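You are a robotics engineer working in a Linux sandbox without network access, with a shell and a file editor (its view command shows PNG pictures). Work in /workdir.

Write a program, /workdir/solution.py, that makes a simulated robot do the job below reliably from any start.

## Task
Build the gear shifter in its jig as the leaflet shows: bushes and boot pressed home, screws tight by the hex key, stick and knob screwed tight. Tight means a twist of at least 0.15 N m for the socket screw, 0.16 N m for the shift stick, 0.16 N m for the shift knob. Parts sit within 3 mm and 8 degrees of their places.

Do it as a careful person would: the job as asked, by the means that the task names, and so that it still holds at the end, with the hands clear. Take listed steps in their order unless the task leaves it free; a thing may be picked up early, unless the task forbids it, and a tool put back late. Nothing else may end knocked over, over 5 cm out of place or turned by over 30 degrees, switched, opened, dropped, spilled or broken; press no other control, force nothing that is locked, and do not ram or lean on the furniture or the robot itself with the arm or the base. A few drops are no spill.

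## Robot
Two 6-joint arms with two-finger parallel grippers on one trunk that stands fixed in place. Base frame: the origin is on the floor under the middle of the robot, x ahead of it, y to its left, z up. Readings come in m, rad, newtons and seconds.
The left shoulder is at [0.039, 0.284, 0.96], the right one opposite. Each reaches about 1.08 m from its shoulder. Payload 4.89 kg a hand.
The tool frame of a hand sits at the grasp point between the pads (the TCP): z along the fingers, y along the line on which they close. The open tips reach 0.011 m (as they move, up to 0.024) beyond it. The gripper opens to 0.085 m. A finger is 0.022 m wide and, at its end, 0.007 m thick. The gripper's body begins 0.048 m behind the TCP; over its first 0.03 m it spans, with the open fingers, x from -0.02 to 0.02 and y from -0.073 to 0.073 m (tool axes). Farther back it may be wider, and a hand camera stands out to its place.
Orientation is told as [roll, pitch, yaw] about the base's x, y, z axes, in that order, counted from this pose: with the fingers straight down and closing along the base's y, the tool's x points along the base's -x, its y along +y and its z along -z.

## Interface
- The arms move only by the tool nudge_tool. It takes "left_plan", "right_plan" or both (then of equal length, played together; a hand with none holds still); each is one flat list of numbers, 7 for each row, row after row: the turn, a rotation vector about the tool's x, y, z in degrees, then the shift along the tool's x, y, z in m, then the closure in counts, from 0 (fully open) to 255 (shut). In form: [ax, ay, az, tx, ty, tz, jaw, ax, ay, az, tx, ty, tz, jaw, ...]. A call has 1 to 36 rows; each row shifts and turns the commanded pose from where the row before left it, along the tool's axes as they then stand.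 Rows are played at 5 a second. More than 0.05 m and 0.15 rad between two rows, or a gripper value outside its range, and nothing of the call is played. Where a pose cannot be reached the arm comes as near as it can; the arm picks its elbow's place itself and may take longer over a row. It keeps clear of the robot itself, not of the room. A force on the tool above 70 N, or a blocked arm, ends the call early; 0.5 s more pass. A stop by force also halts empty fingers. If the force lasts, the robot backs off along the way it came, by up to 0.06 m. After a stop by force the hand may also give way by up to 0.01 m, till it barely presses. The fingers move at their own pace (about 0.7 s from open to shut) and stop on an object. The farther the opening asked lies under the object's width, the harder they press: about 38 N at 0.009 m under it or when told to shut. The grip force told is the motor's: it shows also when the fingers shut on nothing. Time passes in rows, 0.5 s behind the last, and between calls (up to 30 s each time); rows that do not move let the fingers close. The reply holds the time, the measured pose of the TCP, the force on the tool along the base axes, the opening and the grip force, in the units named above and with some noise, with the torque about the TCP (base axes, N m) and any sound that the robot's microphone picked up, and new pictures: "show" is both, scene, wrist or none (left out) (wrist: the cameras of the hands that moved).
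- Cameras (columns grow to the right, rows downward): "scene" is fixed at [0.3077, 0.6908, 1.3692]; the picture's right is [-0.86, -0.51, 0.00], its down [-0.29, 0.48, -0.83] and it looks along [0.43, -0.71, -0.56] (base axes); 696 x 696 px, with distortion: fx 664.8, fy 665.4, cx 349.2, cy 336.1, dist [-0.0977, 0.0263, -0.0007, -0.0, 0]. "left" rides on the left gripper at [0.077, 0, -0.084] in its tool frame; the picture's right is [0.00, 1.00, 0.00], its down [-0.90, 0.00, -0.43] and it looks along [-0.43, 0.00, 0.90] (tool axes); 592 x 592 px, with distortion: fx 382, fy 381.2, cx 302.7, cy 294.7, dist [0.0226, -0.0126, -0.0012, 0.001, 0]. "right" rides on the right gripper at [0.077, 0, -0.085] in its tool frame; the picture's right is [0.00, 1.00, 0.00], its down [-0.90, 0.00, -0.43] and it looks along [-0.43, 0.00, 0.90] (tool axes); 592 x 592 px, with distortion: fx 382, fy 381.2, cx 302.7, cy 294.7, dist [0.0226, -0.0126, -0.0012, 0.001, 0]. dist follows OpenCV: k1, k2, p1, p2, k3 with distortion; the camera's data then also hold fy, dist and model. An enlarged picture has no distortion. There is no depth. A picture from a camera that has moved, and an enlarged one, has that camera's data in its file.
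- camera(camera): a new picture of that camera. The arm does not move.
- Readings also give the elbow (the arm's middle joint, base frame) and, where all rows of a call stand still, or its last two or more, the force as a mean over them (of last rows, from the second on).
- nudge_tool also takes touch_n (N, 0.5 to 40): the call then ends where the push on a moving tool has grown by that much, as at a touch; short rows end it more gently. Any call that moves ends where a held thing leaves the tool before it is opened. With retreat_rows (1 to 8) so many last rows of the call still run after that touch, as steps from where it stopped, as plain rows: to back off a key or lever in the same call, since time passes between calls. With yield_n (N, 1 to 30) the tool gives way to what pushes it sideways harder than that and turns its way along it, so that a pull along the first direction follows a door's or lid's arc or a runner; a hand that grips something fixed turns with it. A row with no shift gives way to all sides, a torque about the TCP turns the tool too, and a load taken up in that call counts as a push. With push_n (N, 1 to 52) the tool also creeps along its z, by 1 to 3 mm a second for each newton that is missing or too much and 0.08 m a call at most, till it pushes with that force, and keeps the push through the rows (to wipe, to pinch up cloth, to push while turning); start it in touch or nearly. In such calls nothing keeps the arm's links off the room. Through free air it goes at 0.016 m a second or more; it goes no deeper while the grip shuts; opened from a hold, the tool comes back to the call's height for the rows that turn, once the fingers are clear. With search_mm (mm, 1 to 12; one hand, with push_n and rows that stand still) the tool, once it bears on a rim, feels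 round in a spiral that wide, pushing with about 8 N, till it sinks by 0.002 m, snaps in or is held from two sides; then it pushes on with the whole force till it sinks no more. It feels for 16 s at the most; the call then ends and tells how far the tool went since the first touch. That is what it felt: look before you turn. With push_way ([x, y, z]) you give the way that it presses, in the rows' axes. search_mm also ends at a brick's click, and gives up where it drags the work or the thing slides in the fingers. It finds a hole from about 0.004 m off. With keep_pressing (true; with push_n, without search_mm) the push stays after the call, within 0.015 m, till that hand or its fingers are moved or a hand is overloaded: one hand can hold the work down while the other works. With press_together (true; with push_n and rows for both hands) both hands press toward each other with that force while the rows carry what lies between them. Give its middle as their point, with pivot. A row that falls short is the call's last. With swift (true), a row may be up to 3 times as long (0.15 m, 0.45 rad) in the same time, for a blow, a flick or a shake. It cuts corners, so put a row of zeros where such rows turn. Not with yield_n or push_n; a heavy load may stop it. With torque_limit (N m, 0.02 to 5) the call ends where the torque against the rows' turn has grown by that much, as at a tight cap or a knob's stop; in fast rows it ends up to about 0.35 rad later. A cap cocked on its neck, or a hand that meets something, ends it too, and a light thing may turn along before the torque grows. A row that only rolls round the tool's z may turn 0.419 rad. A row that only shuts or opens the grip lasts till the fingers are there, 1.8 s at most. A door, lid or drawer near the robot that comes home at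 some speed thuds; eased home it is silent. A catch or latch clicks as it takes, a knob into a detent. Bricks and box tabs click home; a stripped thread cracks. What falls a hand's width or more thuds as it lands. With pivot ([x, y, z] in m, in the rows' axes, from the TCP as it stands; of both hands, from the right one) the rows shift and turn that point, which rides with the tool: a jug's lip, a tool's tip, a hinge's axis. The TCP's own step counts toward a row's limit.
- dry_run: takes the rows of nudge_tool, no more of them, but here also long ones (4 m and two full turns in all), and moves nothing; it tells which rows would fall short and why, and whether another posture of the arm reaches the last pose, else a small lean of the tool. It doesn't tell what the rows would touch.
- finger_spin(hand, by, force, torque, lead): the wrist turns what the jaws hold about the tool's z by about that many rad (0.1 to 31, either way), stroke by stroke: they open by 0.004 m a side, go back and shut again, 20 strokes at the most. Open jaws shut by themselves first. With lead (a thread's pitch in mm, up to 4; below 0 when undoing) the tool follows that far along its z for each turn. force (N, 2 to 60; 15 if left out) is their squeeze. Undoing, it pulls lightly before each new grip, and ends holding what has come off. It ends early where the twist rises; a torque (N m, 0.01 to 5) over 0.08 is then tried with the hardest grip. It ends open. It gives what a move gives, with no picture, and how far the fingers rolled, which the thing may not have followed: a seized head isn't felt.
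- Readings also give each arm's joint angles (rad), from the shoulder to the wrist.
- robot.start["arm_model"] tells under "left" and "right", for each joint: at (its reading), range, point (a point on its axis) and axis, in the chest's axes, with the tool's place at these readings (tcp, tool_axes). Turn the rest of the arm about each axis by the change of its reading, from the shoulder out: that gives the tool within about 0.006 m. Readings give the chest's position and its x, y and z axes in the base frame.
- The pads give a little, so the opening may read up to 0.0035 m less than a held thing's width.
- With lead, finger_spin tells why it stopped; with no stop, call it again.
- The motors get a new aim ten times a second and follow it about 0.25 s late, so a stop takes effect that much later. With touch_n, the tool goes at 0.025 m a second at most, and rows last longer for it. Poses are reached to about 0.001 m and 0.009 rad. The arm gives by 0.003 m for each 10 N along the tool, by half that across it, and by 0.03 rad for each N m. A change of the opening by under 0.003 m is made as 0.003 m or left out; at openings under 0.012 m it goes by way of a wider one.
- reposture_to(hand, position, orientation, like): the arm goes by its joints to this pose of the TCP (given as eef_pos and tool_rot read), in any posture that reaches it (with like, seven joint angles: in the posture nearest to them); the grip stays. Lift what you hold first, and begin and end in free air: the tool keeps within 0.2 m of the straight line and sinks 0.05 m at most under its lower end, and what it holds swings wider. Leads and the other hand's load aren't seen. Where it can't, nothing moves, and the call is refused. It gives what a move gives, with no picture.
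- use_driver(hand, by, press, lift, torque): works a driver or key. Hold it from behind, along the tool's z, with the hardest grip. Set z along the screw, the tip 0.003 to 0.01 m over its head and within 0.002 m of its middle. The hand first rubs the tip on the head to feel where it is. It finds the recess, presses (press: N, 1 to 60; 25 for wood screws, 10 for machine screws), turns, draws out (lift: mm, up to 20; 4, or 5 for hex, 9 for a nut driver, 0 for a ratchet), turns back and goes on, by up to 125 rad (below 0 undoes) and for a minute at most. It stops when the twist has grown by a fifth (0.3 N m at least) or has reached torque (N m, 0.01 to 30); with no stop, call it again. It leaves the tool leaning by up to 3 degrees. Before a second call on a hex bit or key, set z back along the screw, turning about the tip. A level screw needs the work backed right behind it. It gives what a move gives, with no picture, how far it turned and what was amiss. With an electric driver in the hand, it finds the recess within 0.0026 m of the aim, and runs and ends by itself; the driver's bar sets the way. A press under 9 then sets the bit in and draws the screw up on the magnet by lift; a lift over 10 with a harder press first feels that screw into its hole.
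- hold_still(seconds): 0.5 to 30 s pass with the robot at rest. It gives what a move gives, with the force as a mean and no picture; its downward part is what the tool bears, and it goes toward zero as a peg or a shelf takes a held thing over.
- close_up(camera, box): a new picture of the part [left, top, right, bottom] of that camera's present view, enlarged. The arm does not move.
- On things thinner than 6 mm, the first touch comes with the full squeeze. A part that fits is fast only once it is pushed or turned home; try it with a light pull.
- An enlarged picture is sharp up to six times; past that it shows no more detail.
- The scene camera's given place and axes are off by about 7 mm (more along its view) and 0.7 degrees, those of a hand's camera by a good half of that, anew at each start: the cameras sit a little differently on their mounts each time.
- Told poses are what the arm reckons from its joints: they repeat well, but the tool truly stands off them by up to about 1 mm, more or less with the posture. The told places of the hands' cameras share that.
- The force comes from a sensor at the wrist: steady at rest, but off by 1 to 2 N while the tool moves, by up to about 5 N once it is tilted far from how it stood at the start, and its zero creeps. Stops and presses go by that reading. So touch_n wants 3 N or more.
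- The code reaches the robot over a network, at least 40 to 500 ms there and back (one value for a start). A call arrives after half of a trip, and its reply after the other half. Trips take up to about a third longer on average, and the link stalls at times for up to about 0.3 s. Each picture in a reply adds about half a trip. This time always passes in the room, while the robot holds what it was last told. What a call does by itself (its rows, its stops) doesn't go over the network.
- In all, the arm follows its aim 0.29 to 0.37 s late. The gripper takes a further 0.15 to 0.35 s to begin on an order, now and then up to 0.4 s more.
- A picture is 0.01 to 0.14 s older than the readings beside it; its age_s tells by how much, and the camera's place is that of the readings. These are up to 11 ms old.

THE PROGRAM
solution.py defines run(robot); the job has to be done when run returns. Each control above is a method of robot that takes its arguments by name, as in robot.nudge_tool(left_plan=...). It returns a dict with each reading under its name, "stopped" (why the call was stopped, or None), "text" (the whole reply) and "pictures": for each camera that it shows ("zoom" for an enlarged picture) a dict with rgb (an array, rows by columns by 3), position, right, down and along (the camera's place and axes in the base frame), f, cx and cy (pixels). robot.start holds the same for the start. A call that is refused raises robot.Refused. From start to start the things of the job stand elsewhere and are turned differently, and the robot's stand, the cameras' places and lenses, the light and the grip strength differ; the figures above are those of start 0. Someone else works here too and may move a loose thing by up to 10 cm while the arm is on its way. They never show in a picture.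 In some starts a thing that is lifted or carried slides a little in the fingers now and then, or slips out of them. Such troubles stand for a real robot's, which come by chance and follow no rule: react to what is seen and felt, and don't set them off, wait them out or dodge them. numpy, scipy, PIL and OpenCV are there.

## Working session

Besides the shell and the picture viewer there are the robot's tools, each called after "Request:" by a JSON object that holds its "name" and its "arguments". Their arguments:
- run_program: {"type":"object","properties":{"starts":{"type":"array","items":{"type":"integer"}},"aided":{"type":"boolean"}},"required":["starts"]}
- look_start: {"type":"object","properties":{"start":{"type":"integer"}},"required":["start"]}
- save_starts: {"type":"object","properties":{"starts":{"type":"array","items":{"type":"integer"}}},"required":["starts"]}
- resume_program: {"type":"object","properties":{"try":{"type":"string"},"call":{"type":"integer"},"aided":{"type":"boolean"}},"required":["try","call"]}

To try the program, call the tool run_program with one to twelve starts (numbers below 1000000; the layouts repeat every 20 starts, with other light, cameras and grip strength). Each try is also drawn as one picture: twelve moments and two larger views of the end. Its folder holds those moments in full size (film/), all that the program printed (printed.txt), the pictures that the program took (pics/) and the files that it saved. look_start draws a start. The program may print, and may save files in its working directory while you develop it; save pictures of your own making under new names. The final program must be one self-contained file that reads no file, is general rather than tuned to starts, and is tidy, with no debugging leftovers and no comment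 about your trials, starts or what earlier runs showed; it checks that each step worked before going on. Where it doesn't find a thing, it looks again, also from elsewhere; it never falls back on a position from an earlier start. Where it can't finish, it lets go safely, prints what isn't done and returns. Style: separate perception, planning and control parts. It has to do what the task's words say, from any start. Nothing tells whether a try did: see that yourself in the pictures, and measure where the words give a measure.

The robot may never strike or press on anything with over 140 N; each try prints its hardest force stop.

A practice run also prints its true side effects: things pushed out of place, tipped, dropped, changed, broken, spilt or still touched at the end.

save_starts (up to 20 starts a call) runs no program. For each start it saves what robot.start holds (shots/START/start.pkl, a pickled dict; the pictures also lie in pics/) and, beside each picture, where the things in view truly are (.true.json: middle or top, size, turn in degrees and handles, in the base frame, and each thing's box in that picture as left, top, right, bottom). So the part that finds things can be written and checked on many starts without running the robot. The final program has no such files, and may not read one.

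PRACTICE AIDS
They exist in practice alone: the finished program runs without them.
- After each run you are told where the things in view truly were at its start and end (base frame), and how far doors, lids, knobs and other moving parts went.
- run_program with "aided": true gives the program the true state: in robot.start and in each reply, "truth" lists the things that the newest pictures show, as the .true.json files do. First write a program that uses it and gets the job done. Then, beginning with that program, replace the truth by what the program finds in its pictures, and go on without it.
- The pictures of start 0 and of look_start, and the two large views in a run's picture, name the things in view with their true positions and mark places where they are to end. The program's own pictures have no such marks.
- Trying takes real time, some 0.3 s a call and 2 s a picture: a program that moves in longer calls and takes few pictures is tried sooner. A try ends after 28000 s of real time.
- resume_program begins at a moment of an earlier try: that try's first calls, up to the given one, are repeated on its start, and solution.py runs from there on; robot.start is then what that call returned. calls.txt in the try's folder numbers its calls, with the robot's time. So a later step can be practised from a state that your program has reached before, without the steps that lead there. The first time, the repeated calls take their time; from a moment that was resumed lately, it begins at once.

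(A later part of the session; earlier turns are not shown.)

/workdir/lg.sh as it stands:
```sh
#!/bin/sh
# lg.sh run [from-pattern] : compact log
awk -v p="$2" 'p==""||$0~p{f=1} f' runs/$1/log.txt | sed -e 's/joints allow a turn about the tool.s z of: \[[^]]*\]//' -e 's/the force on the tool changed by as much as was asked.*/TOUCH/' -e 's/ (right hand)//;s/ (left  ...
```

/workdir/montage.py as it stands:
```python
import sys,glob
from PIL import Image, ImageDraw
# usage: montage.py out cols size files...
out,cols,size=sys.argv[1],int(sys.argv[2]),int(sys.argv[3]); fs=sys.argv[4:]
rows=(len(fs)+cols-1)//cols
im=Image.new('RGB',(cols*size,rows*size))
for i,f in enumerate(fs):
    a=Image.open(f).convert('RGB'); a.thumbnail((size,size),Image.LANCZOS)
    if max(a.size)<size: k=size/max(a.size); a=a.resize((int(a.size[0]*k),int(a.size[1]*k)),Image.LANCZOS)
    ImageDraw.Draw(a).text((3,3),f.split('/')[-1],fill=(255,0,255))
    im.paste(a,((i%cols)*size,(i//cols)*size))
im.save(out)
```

```bash
cd /workdir; sed -n 430,900p src/60_job.py
```

```text
            arm.rise(above)
            raise Lost(thing, "could not be gripped")
        lift = lift_for(thing)
        self.bench.enter(thing)
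        arm.rise(lift)
        aside = sidestep(arm.pose, arm.skin(), self.bench.obstacles(thing))
        if not np.allclose(aside, arm.pose):
            arm.slide(aside)
        return arm

    def make_room(self, thing, planner, extra=()):
        """Moves the thing, or a loose one next to it, until the planner finds a way past all and the extra things."""
        bench = self.bench
        for _ in range(6):
            if planner(bench.obstacles(thing) + list(extra), tuple(SHOULDERS)):
                return
            neighbours = [other for other in bench.loose() if 0 < np.linalg.norm(other.middle - thing.middle) < 0.16]
            for mover in [thing] + sorted(neighbours, key=lambda other: np.linalg.norm(other.middle - thing.middle)):
                goals = plan_relay(mover, bench.obstacles(mover))
                if goals is not None and (mover is thing or plan_relay(thing, bench.obstacles(thing, mover)) is not None):
                    self.relay(mover, goals)
                    break
            else:
                self.shove(thing)
        raise Trouble(f"the {thing.kind} can't be laid so that it can be taken")

    def shove(self, thing):
        """Pushes a thing into the open with the fingertips, and looks how it then rests."""
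        plan = thing.carrier is None and plan_shove(thing, self.bench.obstacles(thing))
        if not plan:
            raise Trouble(f"the {thing.kind} lies out of the fingers' reach")
        arm = self.arms[plan.side]
        arm.move_jaws(0)
        arm.travel(within_reach(arm.side, shifted(plan.start, 30 * MM * UP)))
        if arm.feel_to(plan.start, force=5):
            arm.rise(1 * MM)
        arm.feel_to(shifted(arm.pose, plan.way), 5 * MM, force=6)
        thing.pose = shifted(thing.pose, (arm.pose - plan.start)[:3, 3] * (1, 1, 0) - 5 * MM * unit(plan.way))
        self.leave_lying(arm, thing)

    def leave_lying(self, arm, thing):
        """Takes the hand off a thing, and looks how that rests."""
        arm.rise(30 * MM)
        if self.eyes.inspect(thing) < SEEN_SUPPORT:
            raise Lost(thing, "did not stay where it was put")

    def relay(self, thing, goals):
        """Moves a thing to where it can be taken in a better way."""
        self.set_down(self.fetch(thing, lambda others, sides: plan_transfer(thing, goals, RELAY_RISE, others, sides)), goals)

    def set_down(self, arm, goals):
        """Puts the held thing on the bench in one of these poses, and looks how it then rests."""
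        thing = arm.load
        self.lower(arm, self.hover(arm, goals, RELAY_RISE, None))
        arm.release()
        self.leave_lying(arm, thing)

    # ---- Putting in

    def hover(self, arm, goals, rise, carrier):
        """Brings the held thing over the best of the goals and looks. Returns that goal as it then is."""
        base, tools = np.eye(4) if carrier is None else carrier.pose, goals @ inverse(arm.hold)
        costs = Relief(self.bench.obstacles(arm.load), goals[0][:3, 3]).costs(arm.side, tools, arm.grip.skin(3.5), rise)
        best = (costs if np.isfinite(costs.min()) else posture(arm.side, tools).stretch).argmin()
        arm.travel(shifted(tools[best], rise * UP))
        self.eyes.sight_load(arm, carrier, goals[best][:3, 3] + (rise - HOVER) * UP)
        return goals[best] if carrier is None else carrier.pose @ inverse(base) @ goals[best]

    def lower(self, arm, goal):
        """Lets the held thing down onto a goal until it bears. Returns how far above the goal it is."""
        tool = goal @ inverse(arm.hold)
        arm.slide(shifted(tool, (arm.pose[2, 3] - tool[2, 3] - 2 * MM) * UP))
        arm.feel_to(shifted(tool, -3 * MM * UP))
        return arm.load.pose[2, 3] - goal[2, 3]

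    def work_in(self, arm, goal):
        """Feels for the way in with a thing that bears on a rim. Returns how far above the goal it ends."""
        thing, before = arm.load, arm.load.pose[2, 3]
        if thing.kind == "lever":
            for angle in np.array([-12, 24, -42, 60, -30]) * DEG:
                arm.swing(thing.pose[:3, 3], angle, push_n=5, torque_limit=0.15)
                if thing.pose[2, 3] < before - 2 * MM:
                    break
        if thing.pose[2, 3] > before - 2 * MM:
            arm.play([], rest=5, push_n=10, search_mm=3)
        arm.feel_to(shifted(arm.pose, (goal[2, 3] - thing.pose[2, 3] - 3 * MM) * UP))
        return thing.pose[2, 3] - goal[2, 3]

    def insert(self, arm, step, carrier):
        """Brings the held thing down into its seat, and keeps hold of it."""
        for _ in range(3):
            goal = self.hover(arm, step.goals(carrier), step.rise, carrier)
            height = self.lower(arm, goal)
            for _ in range(2):
                if height > step.tolerance:
                    height = self.work_in(arm, goal)
            if height <= step.tolerance:
                return
            arm.rise(step.rise - height)
        raise Trouble(f"the {step.kind} doesn't go in")

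    def let_go(self, arm, step, carrier):
        """Leaves the held thing in its seat, and looks whether it stays there."""
        thing, seat = arm.load, carrier.pose @ step.seat
        arm.release()
        thing.pose = upright(seat[:3, 3], yaw_of(seat if thing.shape.period else thing.pose))
        self.bench.enter(thing, carrier)
        arm.rise(30 * MM)
        height = self.eyes.height_over(arm.close_up(box_round(thing, 20 * MM)), thing, step.entry + HOVER)
        if step.tolerance < height <= step.slide + step.tolerance:
            height = self.press(thing, 10)
        if height > step.tolerance:
            raise Lost(thing, "is not seen in its seat")

    def planner_for(self, thing, step, carrier):
        return lambda others, sides: plan_transfer(thing, step.goals(carrier), step.rise, others, sides)

    def mount(self, step, finish=None):
        """Fetches a thing and seats it in the jig; finish(arm) is done before it is let go. Returns the thing."""
        jig = self.bench.jig
        if not self.bench.seated(step, jig):
            thing = self.bench.spare(step.kind)
            planner = self.planner_for(thing, step, jig)
            self.make_room(thing, planner)
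            arm = self.fetch(thing, planner)
            self.insert(arm, step, jig)
            if finish:
                finish(arm)
            self.let_go(arm, step, jig)
        return self.bench.seated(step, jig)

    def prepare(self):
        """Moves the loose parts that the growing shifter would hem in, while they can still be taken."""
        built = []
        for step in STEPS:
            thing, jig = self.bench.spare(step.kind), self.bench.jig
            planner = self.planner_for(thing, step, jig)
            if step.kind in LOOSE_KINDS and not planner(built + self.bench.fixtures(), tuple(SHOULDERS)):
                self.make_room(thing, planner, built)
            built.append(Thing(step.kind, jig.pose @ step.seat))

    def press(self, thing, force):
        """Presses with the fingertips on a thing's top, on both sides of the lever if it sits round that.

        Returns how far above its seat the thing then is.
        """
        opening = 0.0 if thing.kind == "bush" else 17 * MM
        for arm in sorted(self.arms.values(), key=lambda arm: np.linalg.norm(arm.pose[:3, 3] - thing.top)):
            pose = plan_press(arm.side, thing.top, opening, self.bench.obstacles(thing))
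            if pose is not None:
                break
        else:
            raise Trouble(f"the {thing.kind} is out of the fingertips' reach")
        arm.rise(25 * MM)
        arm.move_jaws(opening)
        arm.travel(shifted(pose, 24 * MM * UP))
        arm.feel_to(shifted(pose, -4 * MM * UP))
        arm.push(force, 10)
        height = arm.pose[2, 3] - pose[2, 3]
        arm.rise(30 * MM)
        return height

    def snaps(self):
        return sum(arm.snaps for arm in self.arms.values())

    def press_home(self, step):
        """Seats a thing that has to snap in. If it doesn't under the hand that brings it, presses on its top."""
        snaps = self.snaps()
        thing = self.mount(step, (lambda arm: arm.push(32, 10)) if step.kind == "boot" else None)
        for force in (42, 52):
            if self.snaps() > snaps:
                return
            height = self.press(thing, force)
        if self.snaps() == snaps and height > SEAT_TOLERANCE:
            raise Trouble(f"the {thing.kind} doesn't go home")

    # ---- Turning by hand

    def reach_for(self, thing, sinking):
        """Brings open fingers round a thing that is to sink by so much on its thread.

        Returns the arm, the plan, and the tool's pose in the thing's axes.
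        """
        plan, jig = plan_twirl(thing, sinking, self.bench.obstacles(thing)), self.bench.jig
        if plan is None:
            raise Trouble(f"the {thing.kind} is out of the fingers' reach")
        arm, grasp = self.arms[plan.side], inverse(thing.pose) @ plan.stroke.start
        arm.asked = plan.opening
        arm.travel(within_reach(arm.side, shifted(plan.stroke.start, 55 * MM * UP)))
        self.eyes.refit(arm.close_up(box_round(thing, 40 * MM)), jig)
        jig.pose = levelled(jig)
        arm.travel(within_reach(arm.side, shifted(thing.pose @ grasp, plan.clearance(thing) * UP)), rest=0)
        return arm, plan, grasp

    def twirl(self, thing, step, angle, torque):
        """Turns a thing down its thread, stroke by stroke, by this angle or until the twist has reached the torque.

        Returns the arm and the twists of the strokes.
        """
        thread, twists = THREADS[thing.kind], []
        sinking = min(thread.left(thing, step.seat), angle / thread.angle(1.0))
        arm, plan, grasp = self.reach_for(thing, sinking)
        deepest = shifted(thing.pose @ grasp, -max(sinking - thread.pitch / 2, 0) * UP)

        def stance():
            """A screw's head is short, so there the fingers go as deep as they have room for from the first."""
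            return deepest if thing.kind == "screw" else thing.pose @ grasp

        arm.feel_to(stance(), 4 * MM)
        while arm.pinch(plan.grip):
            turned, twist = arm.wind(thing.middle, min(plan.stroke.angle, angle), 3, torque)
            arm.move_jaws(plan.opening)
            twists.append(twist - arm.false_twist(thing.middle))
            thread.run_down(thing, step.seat, turned)
            angle -= max(turned, 20 * DEG)
            if twists[-1] >= torque or sum(twist > thread.needed for twist in twists) == 3 or angle < 20 * DEG:
                break
            arm.play(arc(turned_about(stance(), thing.middle, -UP * turned), thing.middle, -turned))
        else:
            arm.move_jaws(plan.opening)
        arm.rise(plan.clearance(thing))
        if not twists:
            raise Lost(thing, "can't be gripped on its thread")
        return arm, twists

    def run_in(self, step):
        """Puts a screw in and runs it down by hand, short of its seat; what the fingers leave, the key does."""
        screw, thread = self.mount(step), THREADS["screw"]
        for _ in range(3):
            left = thread.left(screw, step.seat)
            if left < thread.travel / 2:
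                break
            arm, _ = self.twirl(screw, step, thread.angle(left - KEY_SHARE), FINGER_TWIST)
            view = arm.close_up(box_round(screw, 30 * MM))
            self.eyes.refit(view, self.bench.jig)
            height = self.eyes.height_over(view, screw, thread.travel - thread.left(screw, step.seat) + 1 * MM)
            if SEAT_TOLERANCE + 1 * MM < height < np.inf:
                screw.pose = shifted(screw.pose, height * UP)

    def screw_on(self, step):
        """Sets a thing on its thread and turns it until it is tight."""
        def catch_thread(arm):
            axis = arm.load.pose[:3, 3]
            room = room_to_turn(arm.side, arm.pose, axis, arm.grip.skin(4), self.bench.obstacles(arm.load))
            arm.swing(axis, room, push_n=4, torque_limit=0.12)

        thing, thread = self.mount(step, catch_thread), THREADS[step.kind]
        _, twists = self.twirl(thing, step, thread.angle(2 * thread.travel), thread.torque)
        if max(twists) <= thread.needed or thread.left(thing, step.seat) > thread.travel / 2:
            raise Trouble(f"the {thing.kind} doesn't get tight on its seat")

    # ---- The key

    def hand_with(self, thing):
        return next((arm for arm in self.arms.values() if arm.load is thing), None)

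    def dip_key(self, arm, target, yaw, aside, deepest):
        """Looks, then lets the key down on the target, so far beside its middle, until it touches.

        Returns how far below the target's top the tip then is.
        """
        arm.travel(arm.holding(upright(target.top + KEY_HOVER * UP, yaw)))
        self.eyes.sight_key(arm, target)
        spot = upright(target.top, yaw) @ make_pose((0, aside, 0))
        arm.slide(arm.holding(shifted(spot, 13 * MM * UP)), 5 * MM)
        if not arm.feel_to(arm.holding(shifted(spot, 2 * MM * UP)), 1.5 * MM, KEY_TOUCH):
            arm.steer(spot[:3, 3])
            arm.feel_to(shifted(arm.aim, -(deepest + 2 * MM) * UP), 1.2 * MM, KEY_TOUCH)
        return target.top[2] - arm.load.pose[2, 3]

    def gauge_key(self, arm, target, yaw):
        """Touches the rim of the target's hole, which tells how far the key sticks out. Tells whether that worked."""
        for _ in range(4):
            depth = self.dip_key(arm, target, yaw, 4.8 * MM, 4 * MM)
            arm.hold = arm.hold @ make_pose(depth * UP)
            if abs(depth) < 2.5 * MM:
                return True
        return False

    def ready_key(self, screws):
        """Has a hand hold the key well, over the first of these screws. Returns the arm and its stroke."""
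        key, head = self.bench.spare("key"), screws[0].top
        for _ in range(3):
            arm = self.hand_with(key)
            if arm is None:
                self.stow_key()
                arm = self.fetch(key, lambda others, sides: plan_key_grasp(key, screws, others, sides))
            relief = Relief(self.bench.obstacles(key), head)
            stroke = plan_stroke(arm.side, arm.holding(upright(head)), head, arm.grip.skin(0), relief, KEY_STROKES)
            if np.isfinite(stroke.cost) and self.gauge_key(arm, screws[0], yaw_of(stroke.start @ arm.hold)):
                if apply(inverse(arm.hold), arm.grip.skin(0))[:, 2].min() < (arm.grip.lowest[0] + 8) * MM:
                    return arm, stroke
            self.stow_key()
        raise Trouble("the key can't be brought to a screw")

    def tighten(self, steps):
        """Tightens the screw of the first of these steps; the key is held in a way that suits the others too."""
        screws, thread, trust = [self.bench.seated(step, self.bench.jig) for step in steps], THREADS["screw"], 0
        screw = screws[0]
        for _ in range(15):
            if trust <= 0:
                (arm, stroke), trust = self.ready_key(screws), 3
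                yaw = yaw_of(stroke.start @ arm.hold)
            depth = self.dip_key(arm, screw, yaw, 0.0, SOCKET_DEPTH + 2.5 * MM)
            if depth > SOCKET_DEPTH / 2:
                arm.hold = arm.hold @ make_pose((depth - SOCKET_DEPTH) * UP)
            turned, twist = 0.0, 0.0
            if depth > -1.2 * MM:
                turned, twist = arm.wind(screw.top, stroke.angle + KEY_PLAY, KEY_PUSH, thread.torque)
            entered = arm.load.pose[2, 3] < screw.top[2] - SOCKET_DEPTH / 2
            arm.draw_out(screw.top, SOCKET_DEPTH + 3 * MM)
            twist -= arm.false_twist(screw.top)
            thread.run_down(screw, steps[0].seat, turned)
            if entered and twist >= thread.sure:
                if thread.left(screw, steps[0].seat) > thread.travel / 2:
                    raise Trouble("a screw binds before it is home")
                return
            trust = trust - 1 if entered else 0
        raise Trouble("a screw doesn't get tight")

    def return_key(self, arm):
        """Tries to put the key, which is held by its handle, back into its hole in the holder."""
        key, holder = arm.load, self.bench.holder
        seat = holder.pose @ KEY_RETURN.seat
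        bore, (goals, skews) = Thing("bore", seat), key_turns(seat, 10.0)
        costs = Relief(self.bench.obstacles(key), bore.top).costs(arm.side, arm.holding(goals), arm.grip.skin(3.5), 40 * MM)
        if np.isinf(costs.min()):
            costs = 100 * posture(arm.side, arm.holding(goals)).stretch
        yaw = yaw_of(goals[(skews + costs).argmin()])
        for attempt in range(8):
            if attempt % 2 == 0:
                self.gauge_key(arm, bore, yaw)
            if self.dip_key(arm, bore, yaw, 0.0, 7 * MM) > 2.5 * MM:
                arm.feel_to(shifted(arm.aim, (seat[2, 3] - key.pose[2, 3] - 3 * MM) * UP), 2 * MM)
                if key.pose[2, 3] < seat[2, 3] + 8 * MM:
                    arm.release()
                    key.pose = upright(seat[:3, 3], yaw)
                    self.bench.enter(key, holder)
                    arm.rise(45 * MM)
                    return

    def stow_key(self):
        """Stands the key in the holder, from the hand or from where it fell."""
        key, holder = self.bench.spare("key"), self.bench.holder
        if key.carrier is None:
            arm = self.hand_with(key)
            if arm is None:
                planner = self.planner_for(key, KEY_RETURN, holder)
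                self.make_room(key, planner)
                arm = self.fetch(key, planner)
            if arm.grip == KEY_GRIP:
                self.return_key(arm)
            else:
                self.insert(arm, KEY_RETURN, holder)
                self.let_go(arm, KEY_RETURN, holder)
        if key.carrier is None:
            raise Trouble("the key doesn't go back into the holder")


def run(robot):
    builder = Builder(robot)
    try:
        builder.build()
        print("The shifter is built.")
    except (Trouble, robot.Refused) as trouble:
        print(f"Stopped, as {trouble}. Not done: {', '.join(builder.undone)}.")
    finally:
        builder.leave()
```

```bash
cd /workdir; W=170 ./lg.sh 024_start66 "saved s07" | head -90
```

```text
== saved s07 {'what': 'fitting the cup'} at call 136 t 372 cpu 55 rss 298 clock 20:45
 plan lever left 0.5 w14 gap6.0 [0. -12. 9.]
 plan lever left 0.5 w14 gap6.0 [0. -12. 9.]
 #137 t376.8 L 16r j0 -> [672.2 -19.5 883.6] [0.2 -12.2 8.4] F[-0.4 -0.5 0.2] T[0.07 -0.07 0.04] o84.7 g0 
 #138 close_up left
 fit lever 0.60 (674.6 -19.4 739.3 | -0.1 -0.0 128.6) moved [0.51 0.13 -0.8 ]
 #139 t379.6 L 4r j177 -> [672.2 -19.4 870.6] [0.1 -12.2 8.4] F[0.4 -0.6 0.3] T[0.09 0.03 0.05] o26.2 g0 
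 #140 t382.6 L 11r j177 {'touch_n': 8.0} -> [672.2 -19.6 823.5] [0.1 -12.2 8.4] F[0.2 0.2 0. ] T[-0.04 0. 0.02] o26.2 g0 
 #141 t384.3 L 2r j249 -> [672.2 -19.6 823.6] [0.1 -12.2 8.4] F[-0.2 0. -0.2] T[-0.02 -0.06 0.02] o14.1 g30 
 #142 t385.9 L 4r j249 -> [672. -19.1 843.6] [0.2 -12.2 8.4] F[-0.1 -0.1 -1.8] T[0.02 -0.04 0.02] o14.1 g30 
 #143 t389.9 L 15r j249 -> [879.3 10.1 882.1] [0.2 -11.9 -30.2] F[0. -0.1 -1.5] T[0.01 -0.01 0.02] o14.1 g30 
 #144 close_up left
 fit lever 0.69 (881.7 9.2 798.1 | 0.0 -0.1 90.2) moved [0.17 -0.14 0.09]
 fit jig 0.71 (881.0 9.3 781.8 | -0.0 0.0 -90.0) moved [0.12 -0.15 -0.32]
 #145 t391.8 L 2r j249 -> [878.6 10.4 880. ] [0.2 -11.9 -30.2] F[-0.3 0.1 -1.4] T[-0.01 -0.06 0.03] o14.1 g29 
 #146 t394.8 L 14r j249 {'touch_n': 8.0} -> [878.5 10.4 860.6] [0.2 -12. -30.2] F[0.2 -0.3 0.4] T[-0.02 -0.06 0.02] o14.1 g30 stopped in row 11: TOUCH
 > lower lever 16.2
 #147 t396.0 L 2r j249 {'push_n': 3.3780843057922514, 'torque_limit': 0.15, way} -> [878.4 10. 860.5] [0.2 -12.1 -18.4] F[1.2 -0.6 2.6] T[0.08 -0.13 0.03] o14.1 g30 
 #148 t397.7 L 4r j249 {'push_n': 3.3698908213550363, 'torque_limit': 0.15, way} -> [878.9 10.8 860.6] [0.1 -12. -42.6] F[0.4 -0.6 -0.2] T[-0.04 0.09 0. ] o14.1 g30 
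 #149 t399.7 L 6r j249 {'push_n': 3.401947677447599, 'torque_limit': 0.15, way} -> [878.4 10. 860.5] [0.1 -11.9 -0.5] F[-0.4 -0.1 3.4] T[0.1 0.03 0. ] o14.1 g30 
 #150 t402.2 L 8r j249 {'push_n': 3.4022773750691355, 'torque_limit': 0.15, way} -> [879.1 11.6 860.7] [-0.4 -12. -60.6] F[0. -0.8 3.1] T[-0.09 0.06 0. ] o14.1 g30 
 #151 t403.8 L 4r j249 {'push_n': 3.4845655772375816, 'torque_limit': 0.15, way} -> [879. 11.2 859.2] [-0.5 -11.9 -30.6] F[1.8 -0.6 -1. ] T[-0.08 -0.16 0. ] o14.1 g30 
 #152 t422.3 L 5r j249 {'push_n': 8.384908892216187, 'search_mm': 3, way} -> [880.9 8.6 843.7] [0.1 -12. -32.5] F[0.9 4.7 6.5] T[0.18 -0.22 0.06] o13.7 g30 the left tool 
 #153 t423.5 L 2r j249 {'touch_n': 8.0} -> [881.4 7.6 844. ] [0.4 -11.6 -32.5] F[-3.6 6.6 7.5] T[0.28 -0.06 0.02] o13.7 g30 
 > work_in lever -0.4
 #154 t426.0 L 2r j190 -> [881.3 7.8 844. ] [0.4 -11.6 -32.5] F[-0.4 0.2 -0.4] T[-0.03 -0.08 0.01] o22.0 g0 
 #155 t427.9 L 5r j190 -> [881.3 4.4 870.4] [-0.1 -11.7 -32.4] F[0.2 -0.3 -0.5] T[0.04 -0.01 0. ] o22.0 g0 
 #156 close_up left
 > fit_height lever 2.0 score 0.36
 ~~~~^^
 File "/workdir/core.py", line 2532, in mount
 self.let_go(arm, step, jig)
 ~~~~~~~~~~~^^^^^^^^^^^^^^^^
 File "/workdir/core.py", line 2516, in let_go
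 raise Lost(thing, "is not seen in its seat")
core.Lost: the lever is not seen in its seat

fitting the lever: the lever is not seen in its seat
 #157 t430.7 L 7r j190 -> [881.4 4.5 909.6] [-0.6 -11.8 -32.2] F[0.1 0.4 -0.5] T[-0.06 -0.03 -0.01] o22.0 g0 
 #158 t433.2 L 8r j0 -> [826. 27. 955.1] [-0.1 -12. -18.5] F[0.4 0. -0.6] T[0.01 0.02 0.01] o85.1 g0 
 #159 camera left
 #160 t437.8 L 17r j0 -> [888.1 150.3 913.3] [-0.2 -36.2 -93.2] F[0. 0.1 0.6] T[0.07 0. -0.02] o85.1 g0 
 #161 camera left
 #162 t446.2 L 36r j0 -> [851.9 41. 931.9] [0.2 12.1 131.6] F[-0.3 0.1 -0.4] T[-0.02 -0.08 0.01] o85.1 g0 
 #163 close_up left
 fit jig 0.71 (881.2 8.9 782.0 | -0.0 0.1 -89.7) moved [0.35 -0.56 -0.04]
 > fit_height lever 0.0 score 0.62
 #164 t452.9 L 26r j0 -> [870.8 12.5 938.8] [0. -12. -18.1] F[0.3 0.3 -0.2] T[-0.04 0.02 0. ] o85.1 g0 
 #165 close_up left
 fit jig 0.64 (881.1 8.8 781.8 | -0.0 0.1 -89.6) moved [0.3 -0.69 -0.23]
 > fit_height lever 3.0 score 0.49
 #166 t456.7 L 12r j0 -> [759.7 100.6 1120.6] [-0.1 1.9 0.1] F[0.6 -0.4 0.4] T[0.07 0.09 0.01] o85.1 g0 
 #167 camera left
 #168 t459.7 L 9r j0 -> [758.9 360.1 1120.6] [-0.1 2. 0.1] F[0.2 -0.8 0.4] T[0.13 0.01 0. ] o85.1 g0 
 #169 camera left
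 #170 t463.7 L 13r j0 -> [419.4 459.7 1081.7] [0.1 0. 0. ] F[0.3 0. 0.3] T[-0.01 0.04 0.02] o85.1 g0 
 #171 t467.5 R 14r j0 -> [759.7 -382.6 1120.6] [0.1 2. -0.4] F[0.1 -0.4 0.4] T[0.07 0.01 -0.01] o85.1 g0 
 #172 camera right
 #173 t470.5 R 9r j0 -> [759.9 -121.7 1121.7] [0. 1.9 -0.4] F[0.1 -0.1 0.6] T[0.04 0.01 -0.01] o85.1 g0 
 #174 camera right
 > detect lever True ['0.25 [924. 16. 769.] 89', '0.21 [931. 24. 765.] 102', '0.21 [877. 7. 842.] 16', '0.18 [923. 33. 771.] 103']
 #175 t489.9 R 22r j0 -> [901.7 -43.6 881.5] [0.1 -36. 68.5] F[-0.8 1.6 0.8] T[-0.18 -0.06 -0.06] o85.1 g0 
 #176 close_up right
 #177 t493.5 R 12r j0 -> [889.2 1.9 891.9] [0.1 -23.8 18.8] F[0.4 1. 0.2] T[-0.11 0.08 -0.04] o85.1 g0 
 #178 close_up right
 #179 t500.0 R 26r j0 -> [896.1 -17.4 890. ] [0. 12. -131.4] F[0. 0.6 -0.3] T[-0.04 0. 0. ] o85.1 g0 
 #180 close_up right
 fit lever 0.27 (917.7 60.9 781.1 | 69.7 6.2 -12.6) moved [-0.11 0.01 -0.27]
 fit lever 0.21 (917.9 60.6 780.4 | 69.1 8.7 -13.8) moved [0.1 -0.11 -0.34]
 fit lever 0.22 (917.8 60.6 780.2 | 68.9 8.7 -13.7) moved [-0.05 -0.01 -0.09]
 fit lever 0.24 (915.5 -9.3 797.6 | 107.1 -8.7 177.0) moved [1.31 0.42 -1.84]
 fit lever 0.22 (914.4 -8.7 797.6 | -167.0 -72.4 75.0) moved [-0.26 0.54 -0.17]
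 fit lever 0.22 (914.4 -8.5 797.4 | -167.2 -72.4 75.2) moved [0.04 0.19 -0.24]
 fit lever 0.28 (909.2 -12.2 801.4 | 109.5 20.8 -177.5) moved [0.48 -0.27 -0.32]
 fit lever 0.25 (908.6 -12.2 801.8 | 110.2 24.0 -177.9) moved [0.82 -0.19 0.33]
 fit lever 0.27 (908.6 -12.3 801.7 | 110.1 24.1 -178.1) moved [0.23 -0.15 -0.05]
 fit lever 0.26 (911.5 -9.3 798.7 | -107.6 5.7 -4.4) moved [1.1 0.5 -1.57]
 fit lever 0.22 (911.4 -9.5 797.1 | -106.5 1.6 -3.1) moved [-0.02 0.08 -0.72]
 fit lever 0.22 (911.4 -9.5 797.0 | -106.6 1.6 -3.3) moved [0.1 -0.01 -0.16]
 > fit_resting lever 0.27 mid [914.1 35.3 785.9] tilt 108
 #181 t516.7 R 36r j0 -> [880.8 -56. 955.1] [-0.2 -36.3 94.2] F[0.7 0.7 -1. ] T[0.07 0.09 0.1 ] o85.1 g0 
 #182 t517.7 R 1r j0 -> [880.8 -56.1 955. ] [-0.2 -36.2 94.2] F[0.9 0.5 -1.1] T[0.11 0.11 0.11] o85.1 g0 
 #183 close_up right
 #184 t521.7 R 14r j0 -> [819.2 -15.2 954.7] [-0.1 -36.1 19.1] F[0.3 1.8 0.4] T[-0.16 0.09 -0.13] o85.1 g0 
 #185 close_up right
 #186 t525.0 R 10r j0 -> [823.8 36.2 955.3] [0.2 -35.9 -31. ] F[0.2 1. 0.7] T[-0.08 0.1 -0.11] o85.1 g0 
 #187 close_up right
 fit lever 0.36 (860.9 74.1 787.2 | 70.8 -4.4 7.6) moved [-0.45 -0.6 1.87]
 fit lever 0.29 (861.4 74.1 787.2 | 70.5 -7.7 8.4) moved [0.27 -0. 0.1 ]
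 fit lever 0.29 (861.3 74.3 787.2 | 70.7 -7.7 8.5) moved [-0.05 0.06 -0.17]
```

```bash
cd /workdir; W=170 ./lg.sh 024_start62 "saved s07" | sed -n 1,60p; cat pm.py; R=024 python pm.py 3 500 66:144o,156,163,165,159,161
```

```text
== saved s07 {'what': 'fitting the cup'} at call 115 t 259 cpu 43 rss 297 clock 20:42
 plan lever right 0.2 w14 gap6.0 [-0. -0. 19.]
 plan lever right 0.2 w14 gap6.0 [-0. -0. 19.]
 #116 t263.3 R 12r j0 -> [737.3 -136.7 882.1] [-0.1 -0.2 19.2] F[0.2 -0.1 -0.4] T[0.03 0.03 0. ] o85.1 g0 
 #117 close_up right
 fit lever 0.63 (737.2 -137.5 739.7 | -0.2 0.0 89.2) moved [0.14 0.02 -0.33]
 #118 t265.2 R 2r j177 -> [737.5 -136.6 870.3] [-0.1 -0.1 19.3] F[-0.2 0.5 -0.3] T[-0.07 -0.04 0.01] o25.8 g0 
 #119 t268.0 R 11r j177 {'touch_n': 8.0} -> [737.8 -136.4 821.9] [-0.1 -0.1 19.3] F[0. 0.1 -0.1] T[-0.01 -0.02 0. ] o25.8 g0 
 #120 t269.9 R 2r j249 -> [737.8 -136.4 822. ] [-0.1 -0.1 19.3] F[0.1 0.1 0.1] T[0. 0. 0.] o14.1 g32 
 #121 t271.3 R 4r j249 -> [737.6 -136.4 842.3] [-0.1 -0.1 19.3] F[0. 0.3 -2.2] T[-0.03 -0.01 -0.01] o14.1 g30 
 #122 t275.1 R 15r j249 -> [830.2 -40.7 880.1] [-0.1 -0.1 20.3] F[0.1 0.3 -1.4] T[-0.03 0.01 0. ] o14.1 g31 
 #123 close_up right
 fit lever 0.69 (829.6 -41.4 797.0 | -0.3 -0.3 90.0) moved [0.4 0.04 -0.48]
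 fit jig 0.71 (828.4 -41.6 781.0 | 0.0 -0.0 -89.7) moved [-0.57 0.03 -0.04]
 #124 t276.5 R 2r j249 -> [830.3 -40.7 878.7] [-0.2 0.4 20.3] F[-0.2 0.6 -2.1] T[-0.07 -0.01 0. ] o14.1 g31 
 #125 t280.1 R 15r j249 {'touch_n': 8.0} -> [830. -40. 842.5] [-0.2 0.4 20.3] F[-0.9 -0.1 3.4] T[-0.02 0.02 0.01] o14.1 g31 
 > lower lever -0.2
 #126 t282.0 R 2r j189 -> [830. -40. 842.5] [-0.2 0.4 20.3] F[-0.1 0.3 0.1] T[-0.03 -0.03 0. ] o22.0 g0 
 #127 t283.6 R 5r j189 -> [830. -39.8 870.4] [-0.2 0.4 20.3] F[0. 0. -0.7] T[0.02 0. 0. ] o22.0 g0 
 #128 close_up right
 > fit_height lever 2.0 score 0.55
 ~~~~^^
 File "/workdir/core.py", line 2532, in mount
 self.let_go(arm, step, jig)
 ~~~~~~~~~~~^^^^^^^^^^^^^^^^
 File "/workdir/core.py", line 2516, in let_go
 raise Lost(thing, "is not seen in its seat")
core.Lost: the lever is not seen in its seat

fitting the lever: the lever is not seen in its seat
 #129 t286.1 R 7r j189 -> [830. -39.8 909.7] [-0.2 0.4 20.3] F[0.1 0.2 -1.1] T[-0.02 0.01 0. ] o22.0 g0 
 #130 t290.8 R 20r j0 -> [855.4 -91. 955.9] [-0.2 -12.1 117.3] F[-0.1 0.4 -0.7] T[-0.02 0. 0. ] o85.1 g0 
 #131 camera right
 #132 t295.0 R 17r j0 -> [775. -56.6 956.2] [0.1 -12.3 17.5] F[-0.5 0.3 0. ] T[-0.02 -0.07 -0.01] o85.1 g0 
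 #133 camera right
 #134 t297.2 R 7r j0 -> [819.6 -43.5 937.6] [0.1 -12.2 17. ] F[-0.7 0.1 -0.1] T[-0.03 -0.1 0. ] o85.1 g0 
 #135 close_up right
 fit jig 0.70 (828.7 -41.6 781.2 | 0.1 -0.1 -89.7) moved [-0.23 -0.01 0.15]
 > fit_height lever 0.0 score 0.66
 #136 t303.0 R 24r j0 -> [818. -51.6 937.9] [0.1 0. -132.6] F[-0.1 0.1 -0.5] T[-0.03 -0.02 0. ] o85.1 g0 
 #137 close_up right
 fit jig 0.71 (828.7 -41.5 781.6 | -0.0 -0.1 -89.7) moved [-0.27 0.06 0.53]
 > fit_height lever 0.0 score 0.64
== saved s08 {'what': 'fitting the lever'} at call 137 t 303 cpu 46 rss 297 clock 20:43
 plan cap left 1.6 w36 gap6.0 [0. -18. 10.]
 plan cap left 1.6 w36 gap6.0 [0. -18. 10.]
 #138 t309.7 R 24r j0 -> [419.8 -458.1 1079.1] [0. 0. 0.1] F[0.1 0. 0.1] T[0.03 0.04 -0.01] o85.1 g0 
 #139 t315.2 L 24r j0 -> [902.8 409.7 826.5] [0.3 -17.7 9.8] F[0.9 1.3 1.1] T[-0.18 0.15 -0.03] o85.1 g0 
 #140 close_up left
 fit cap 0.82 (907.7 409.8 739.8 | -0.0 0.0 0.0) moved [-0.03 -0.05 -0.15]
 #141 t317.1 L 5r j113 -> [903.9 410.1 784. ] [0.3 -17.7 9.8] F[0.3 1.3 0.3] T[-0.16 0.06 -0.03] o47.1 g0 
 #142 t318.7 L 5r j113 {'touch_n': 8.0} -> [904. 408.9 766.9] [0.3 -17.7 9.8] F[-0.1 1.3 1. ] T[-0.17 0.03 -0.02] o47.1 g0 
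 #143 t320.2 L 2r j183 -> [903.9 409. 767.1] [-0.2 -17.9 9.9] F[0.8 0.8 1.3] T[-0.09 0.15 -0.01] o36.1 g31 
 #144 t321.6 L 4r j183 -> [903.4 408.9 786.7] [-0.2 -17.9 9.9] F[-0.2 1. 0.8] T[-0.12 0.01 -0.04] o36.1 g31 
 #145 t327.8 L 27r j183 -> [827. -38.8 894.3] [0.1 -17.9 -49.5] F[0.6 -0.2 -0.6] T[0.03 0.07 0. ] o36.1 g31 
 #146 close_up left
 fit cap 0.80 (829.3 -42.3 867.1 | 0.1 -0.1 -59.3) moved [0.01 -0.34 -0.06]
 fit jig 0.64 (829.5 -39.8 782.1 | -0.1 -0.1 -90.1) moved [0.03 -0.11 -0.05]
 #147 t329.1 L 2r j183 -> [828.1 -36.8 892.1] [0.1 -17.9 -50. ] F[-0.1 -0.1 0. ] T[0.04 -0.02 0.01] o36.1 g31 
 #148 t335.4 L 27r j183 {'touch_n': 8.0} -> [828.3 -36.6 819.2] [0. -17.8 -50.4] F[-0.4 0.8 7.1] T[-0.03 0.25 -0.05] o36.1 g31 
"""pm.py cols size RUN:call ... ; call -> latest picture at or before that log call; 'o' suffix = overlay; RUN:fN = film frame"""
import sys,glob,os,re,subprocess
def picture(run,call):
    ov=call.endswith('o'); call=call.rstrip('o')
    if call[0]=='f': return sorted(glob.glob('runs/%s/film/*'%run))[int(call[1:])]
    call=int(call)
    if ov: return [f for f in sorted(glob.glob('runs/%s/ov/*'%run)) if int(os.path.basename(f)[:4])<=call][-1]
    k=sum(1 for l in open('runs/%s/log.txt'%run) if (m:=re.match(r'\s+#(\d+) (camera|close_up)',l)) and int(m.group(1))<=call)
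    fs=[f for f in sorted(glob.glob('runs/%s/pics/*.png'%run),key=lambda f:int(os.path.basename(f).split('_')[0])) if not os.path.basename(f).startswith('000')]
    return fs[k-1]
if __name__=='__main__':
    pre=os.environ.get('R','022')
    fs=[picture(pre+'_start'+a.split(':')[0],c) for a in sys.argv[3:] for c in a.split(':')[1].split(',')]
    subprocess.run(['python','montage.py','/tmp/m.png',sys.argv[1],sys.argv[2],*fs])
```

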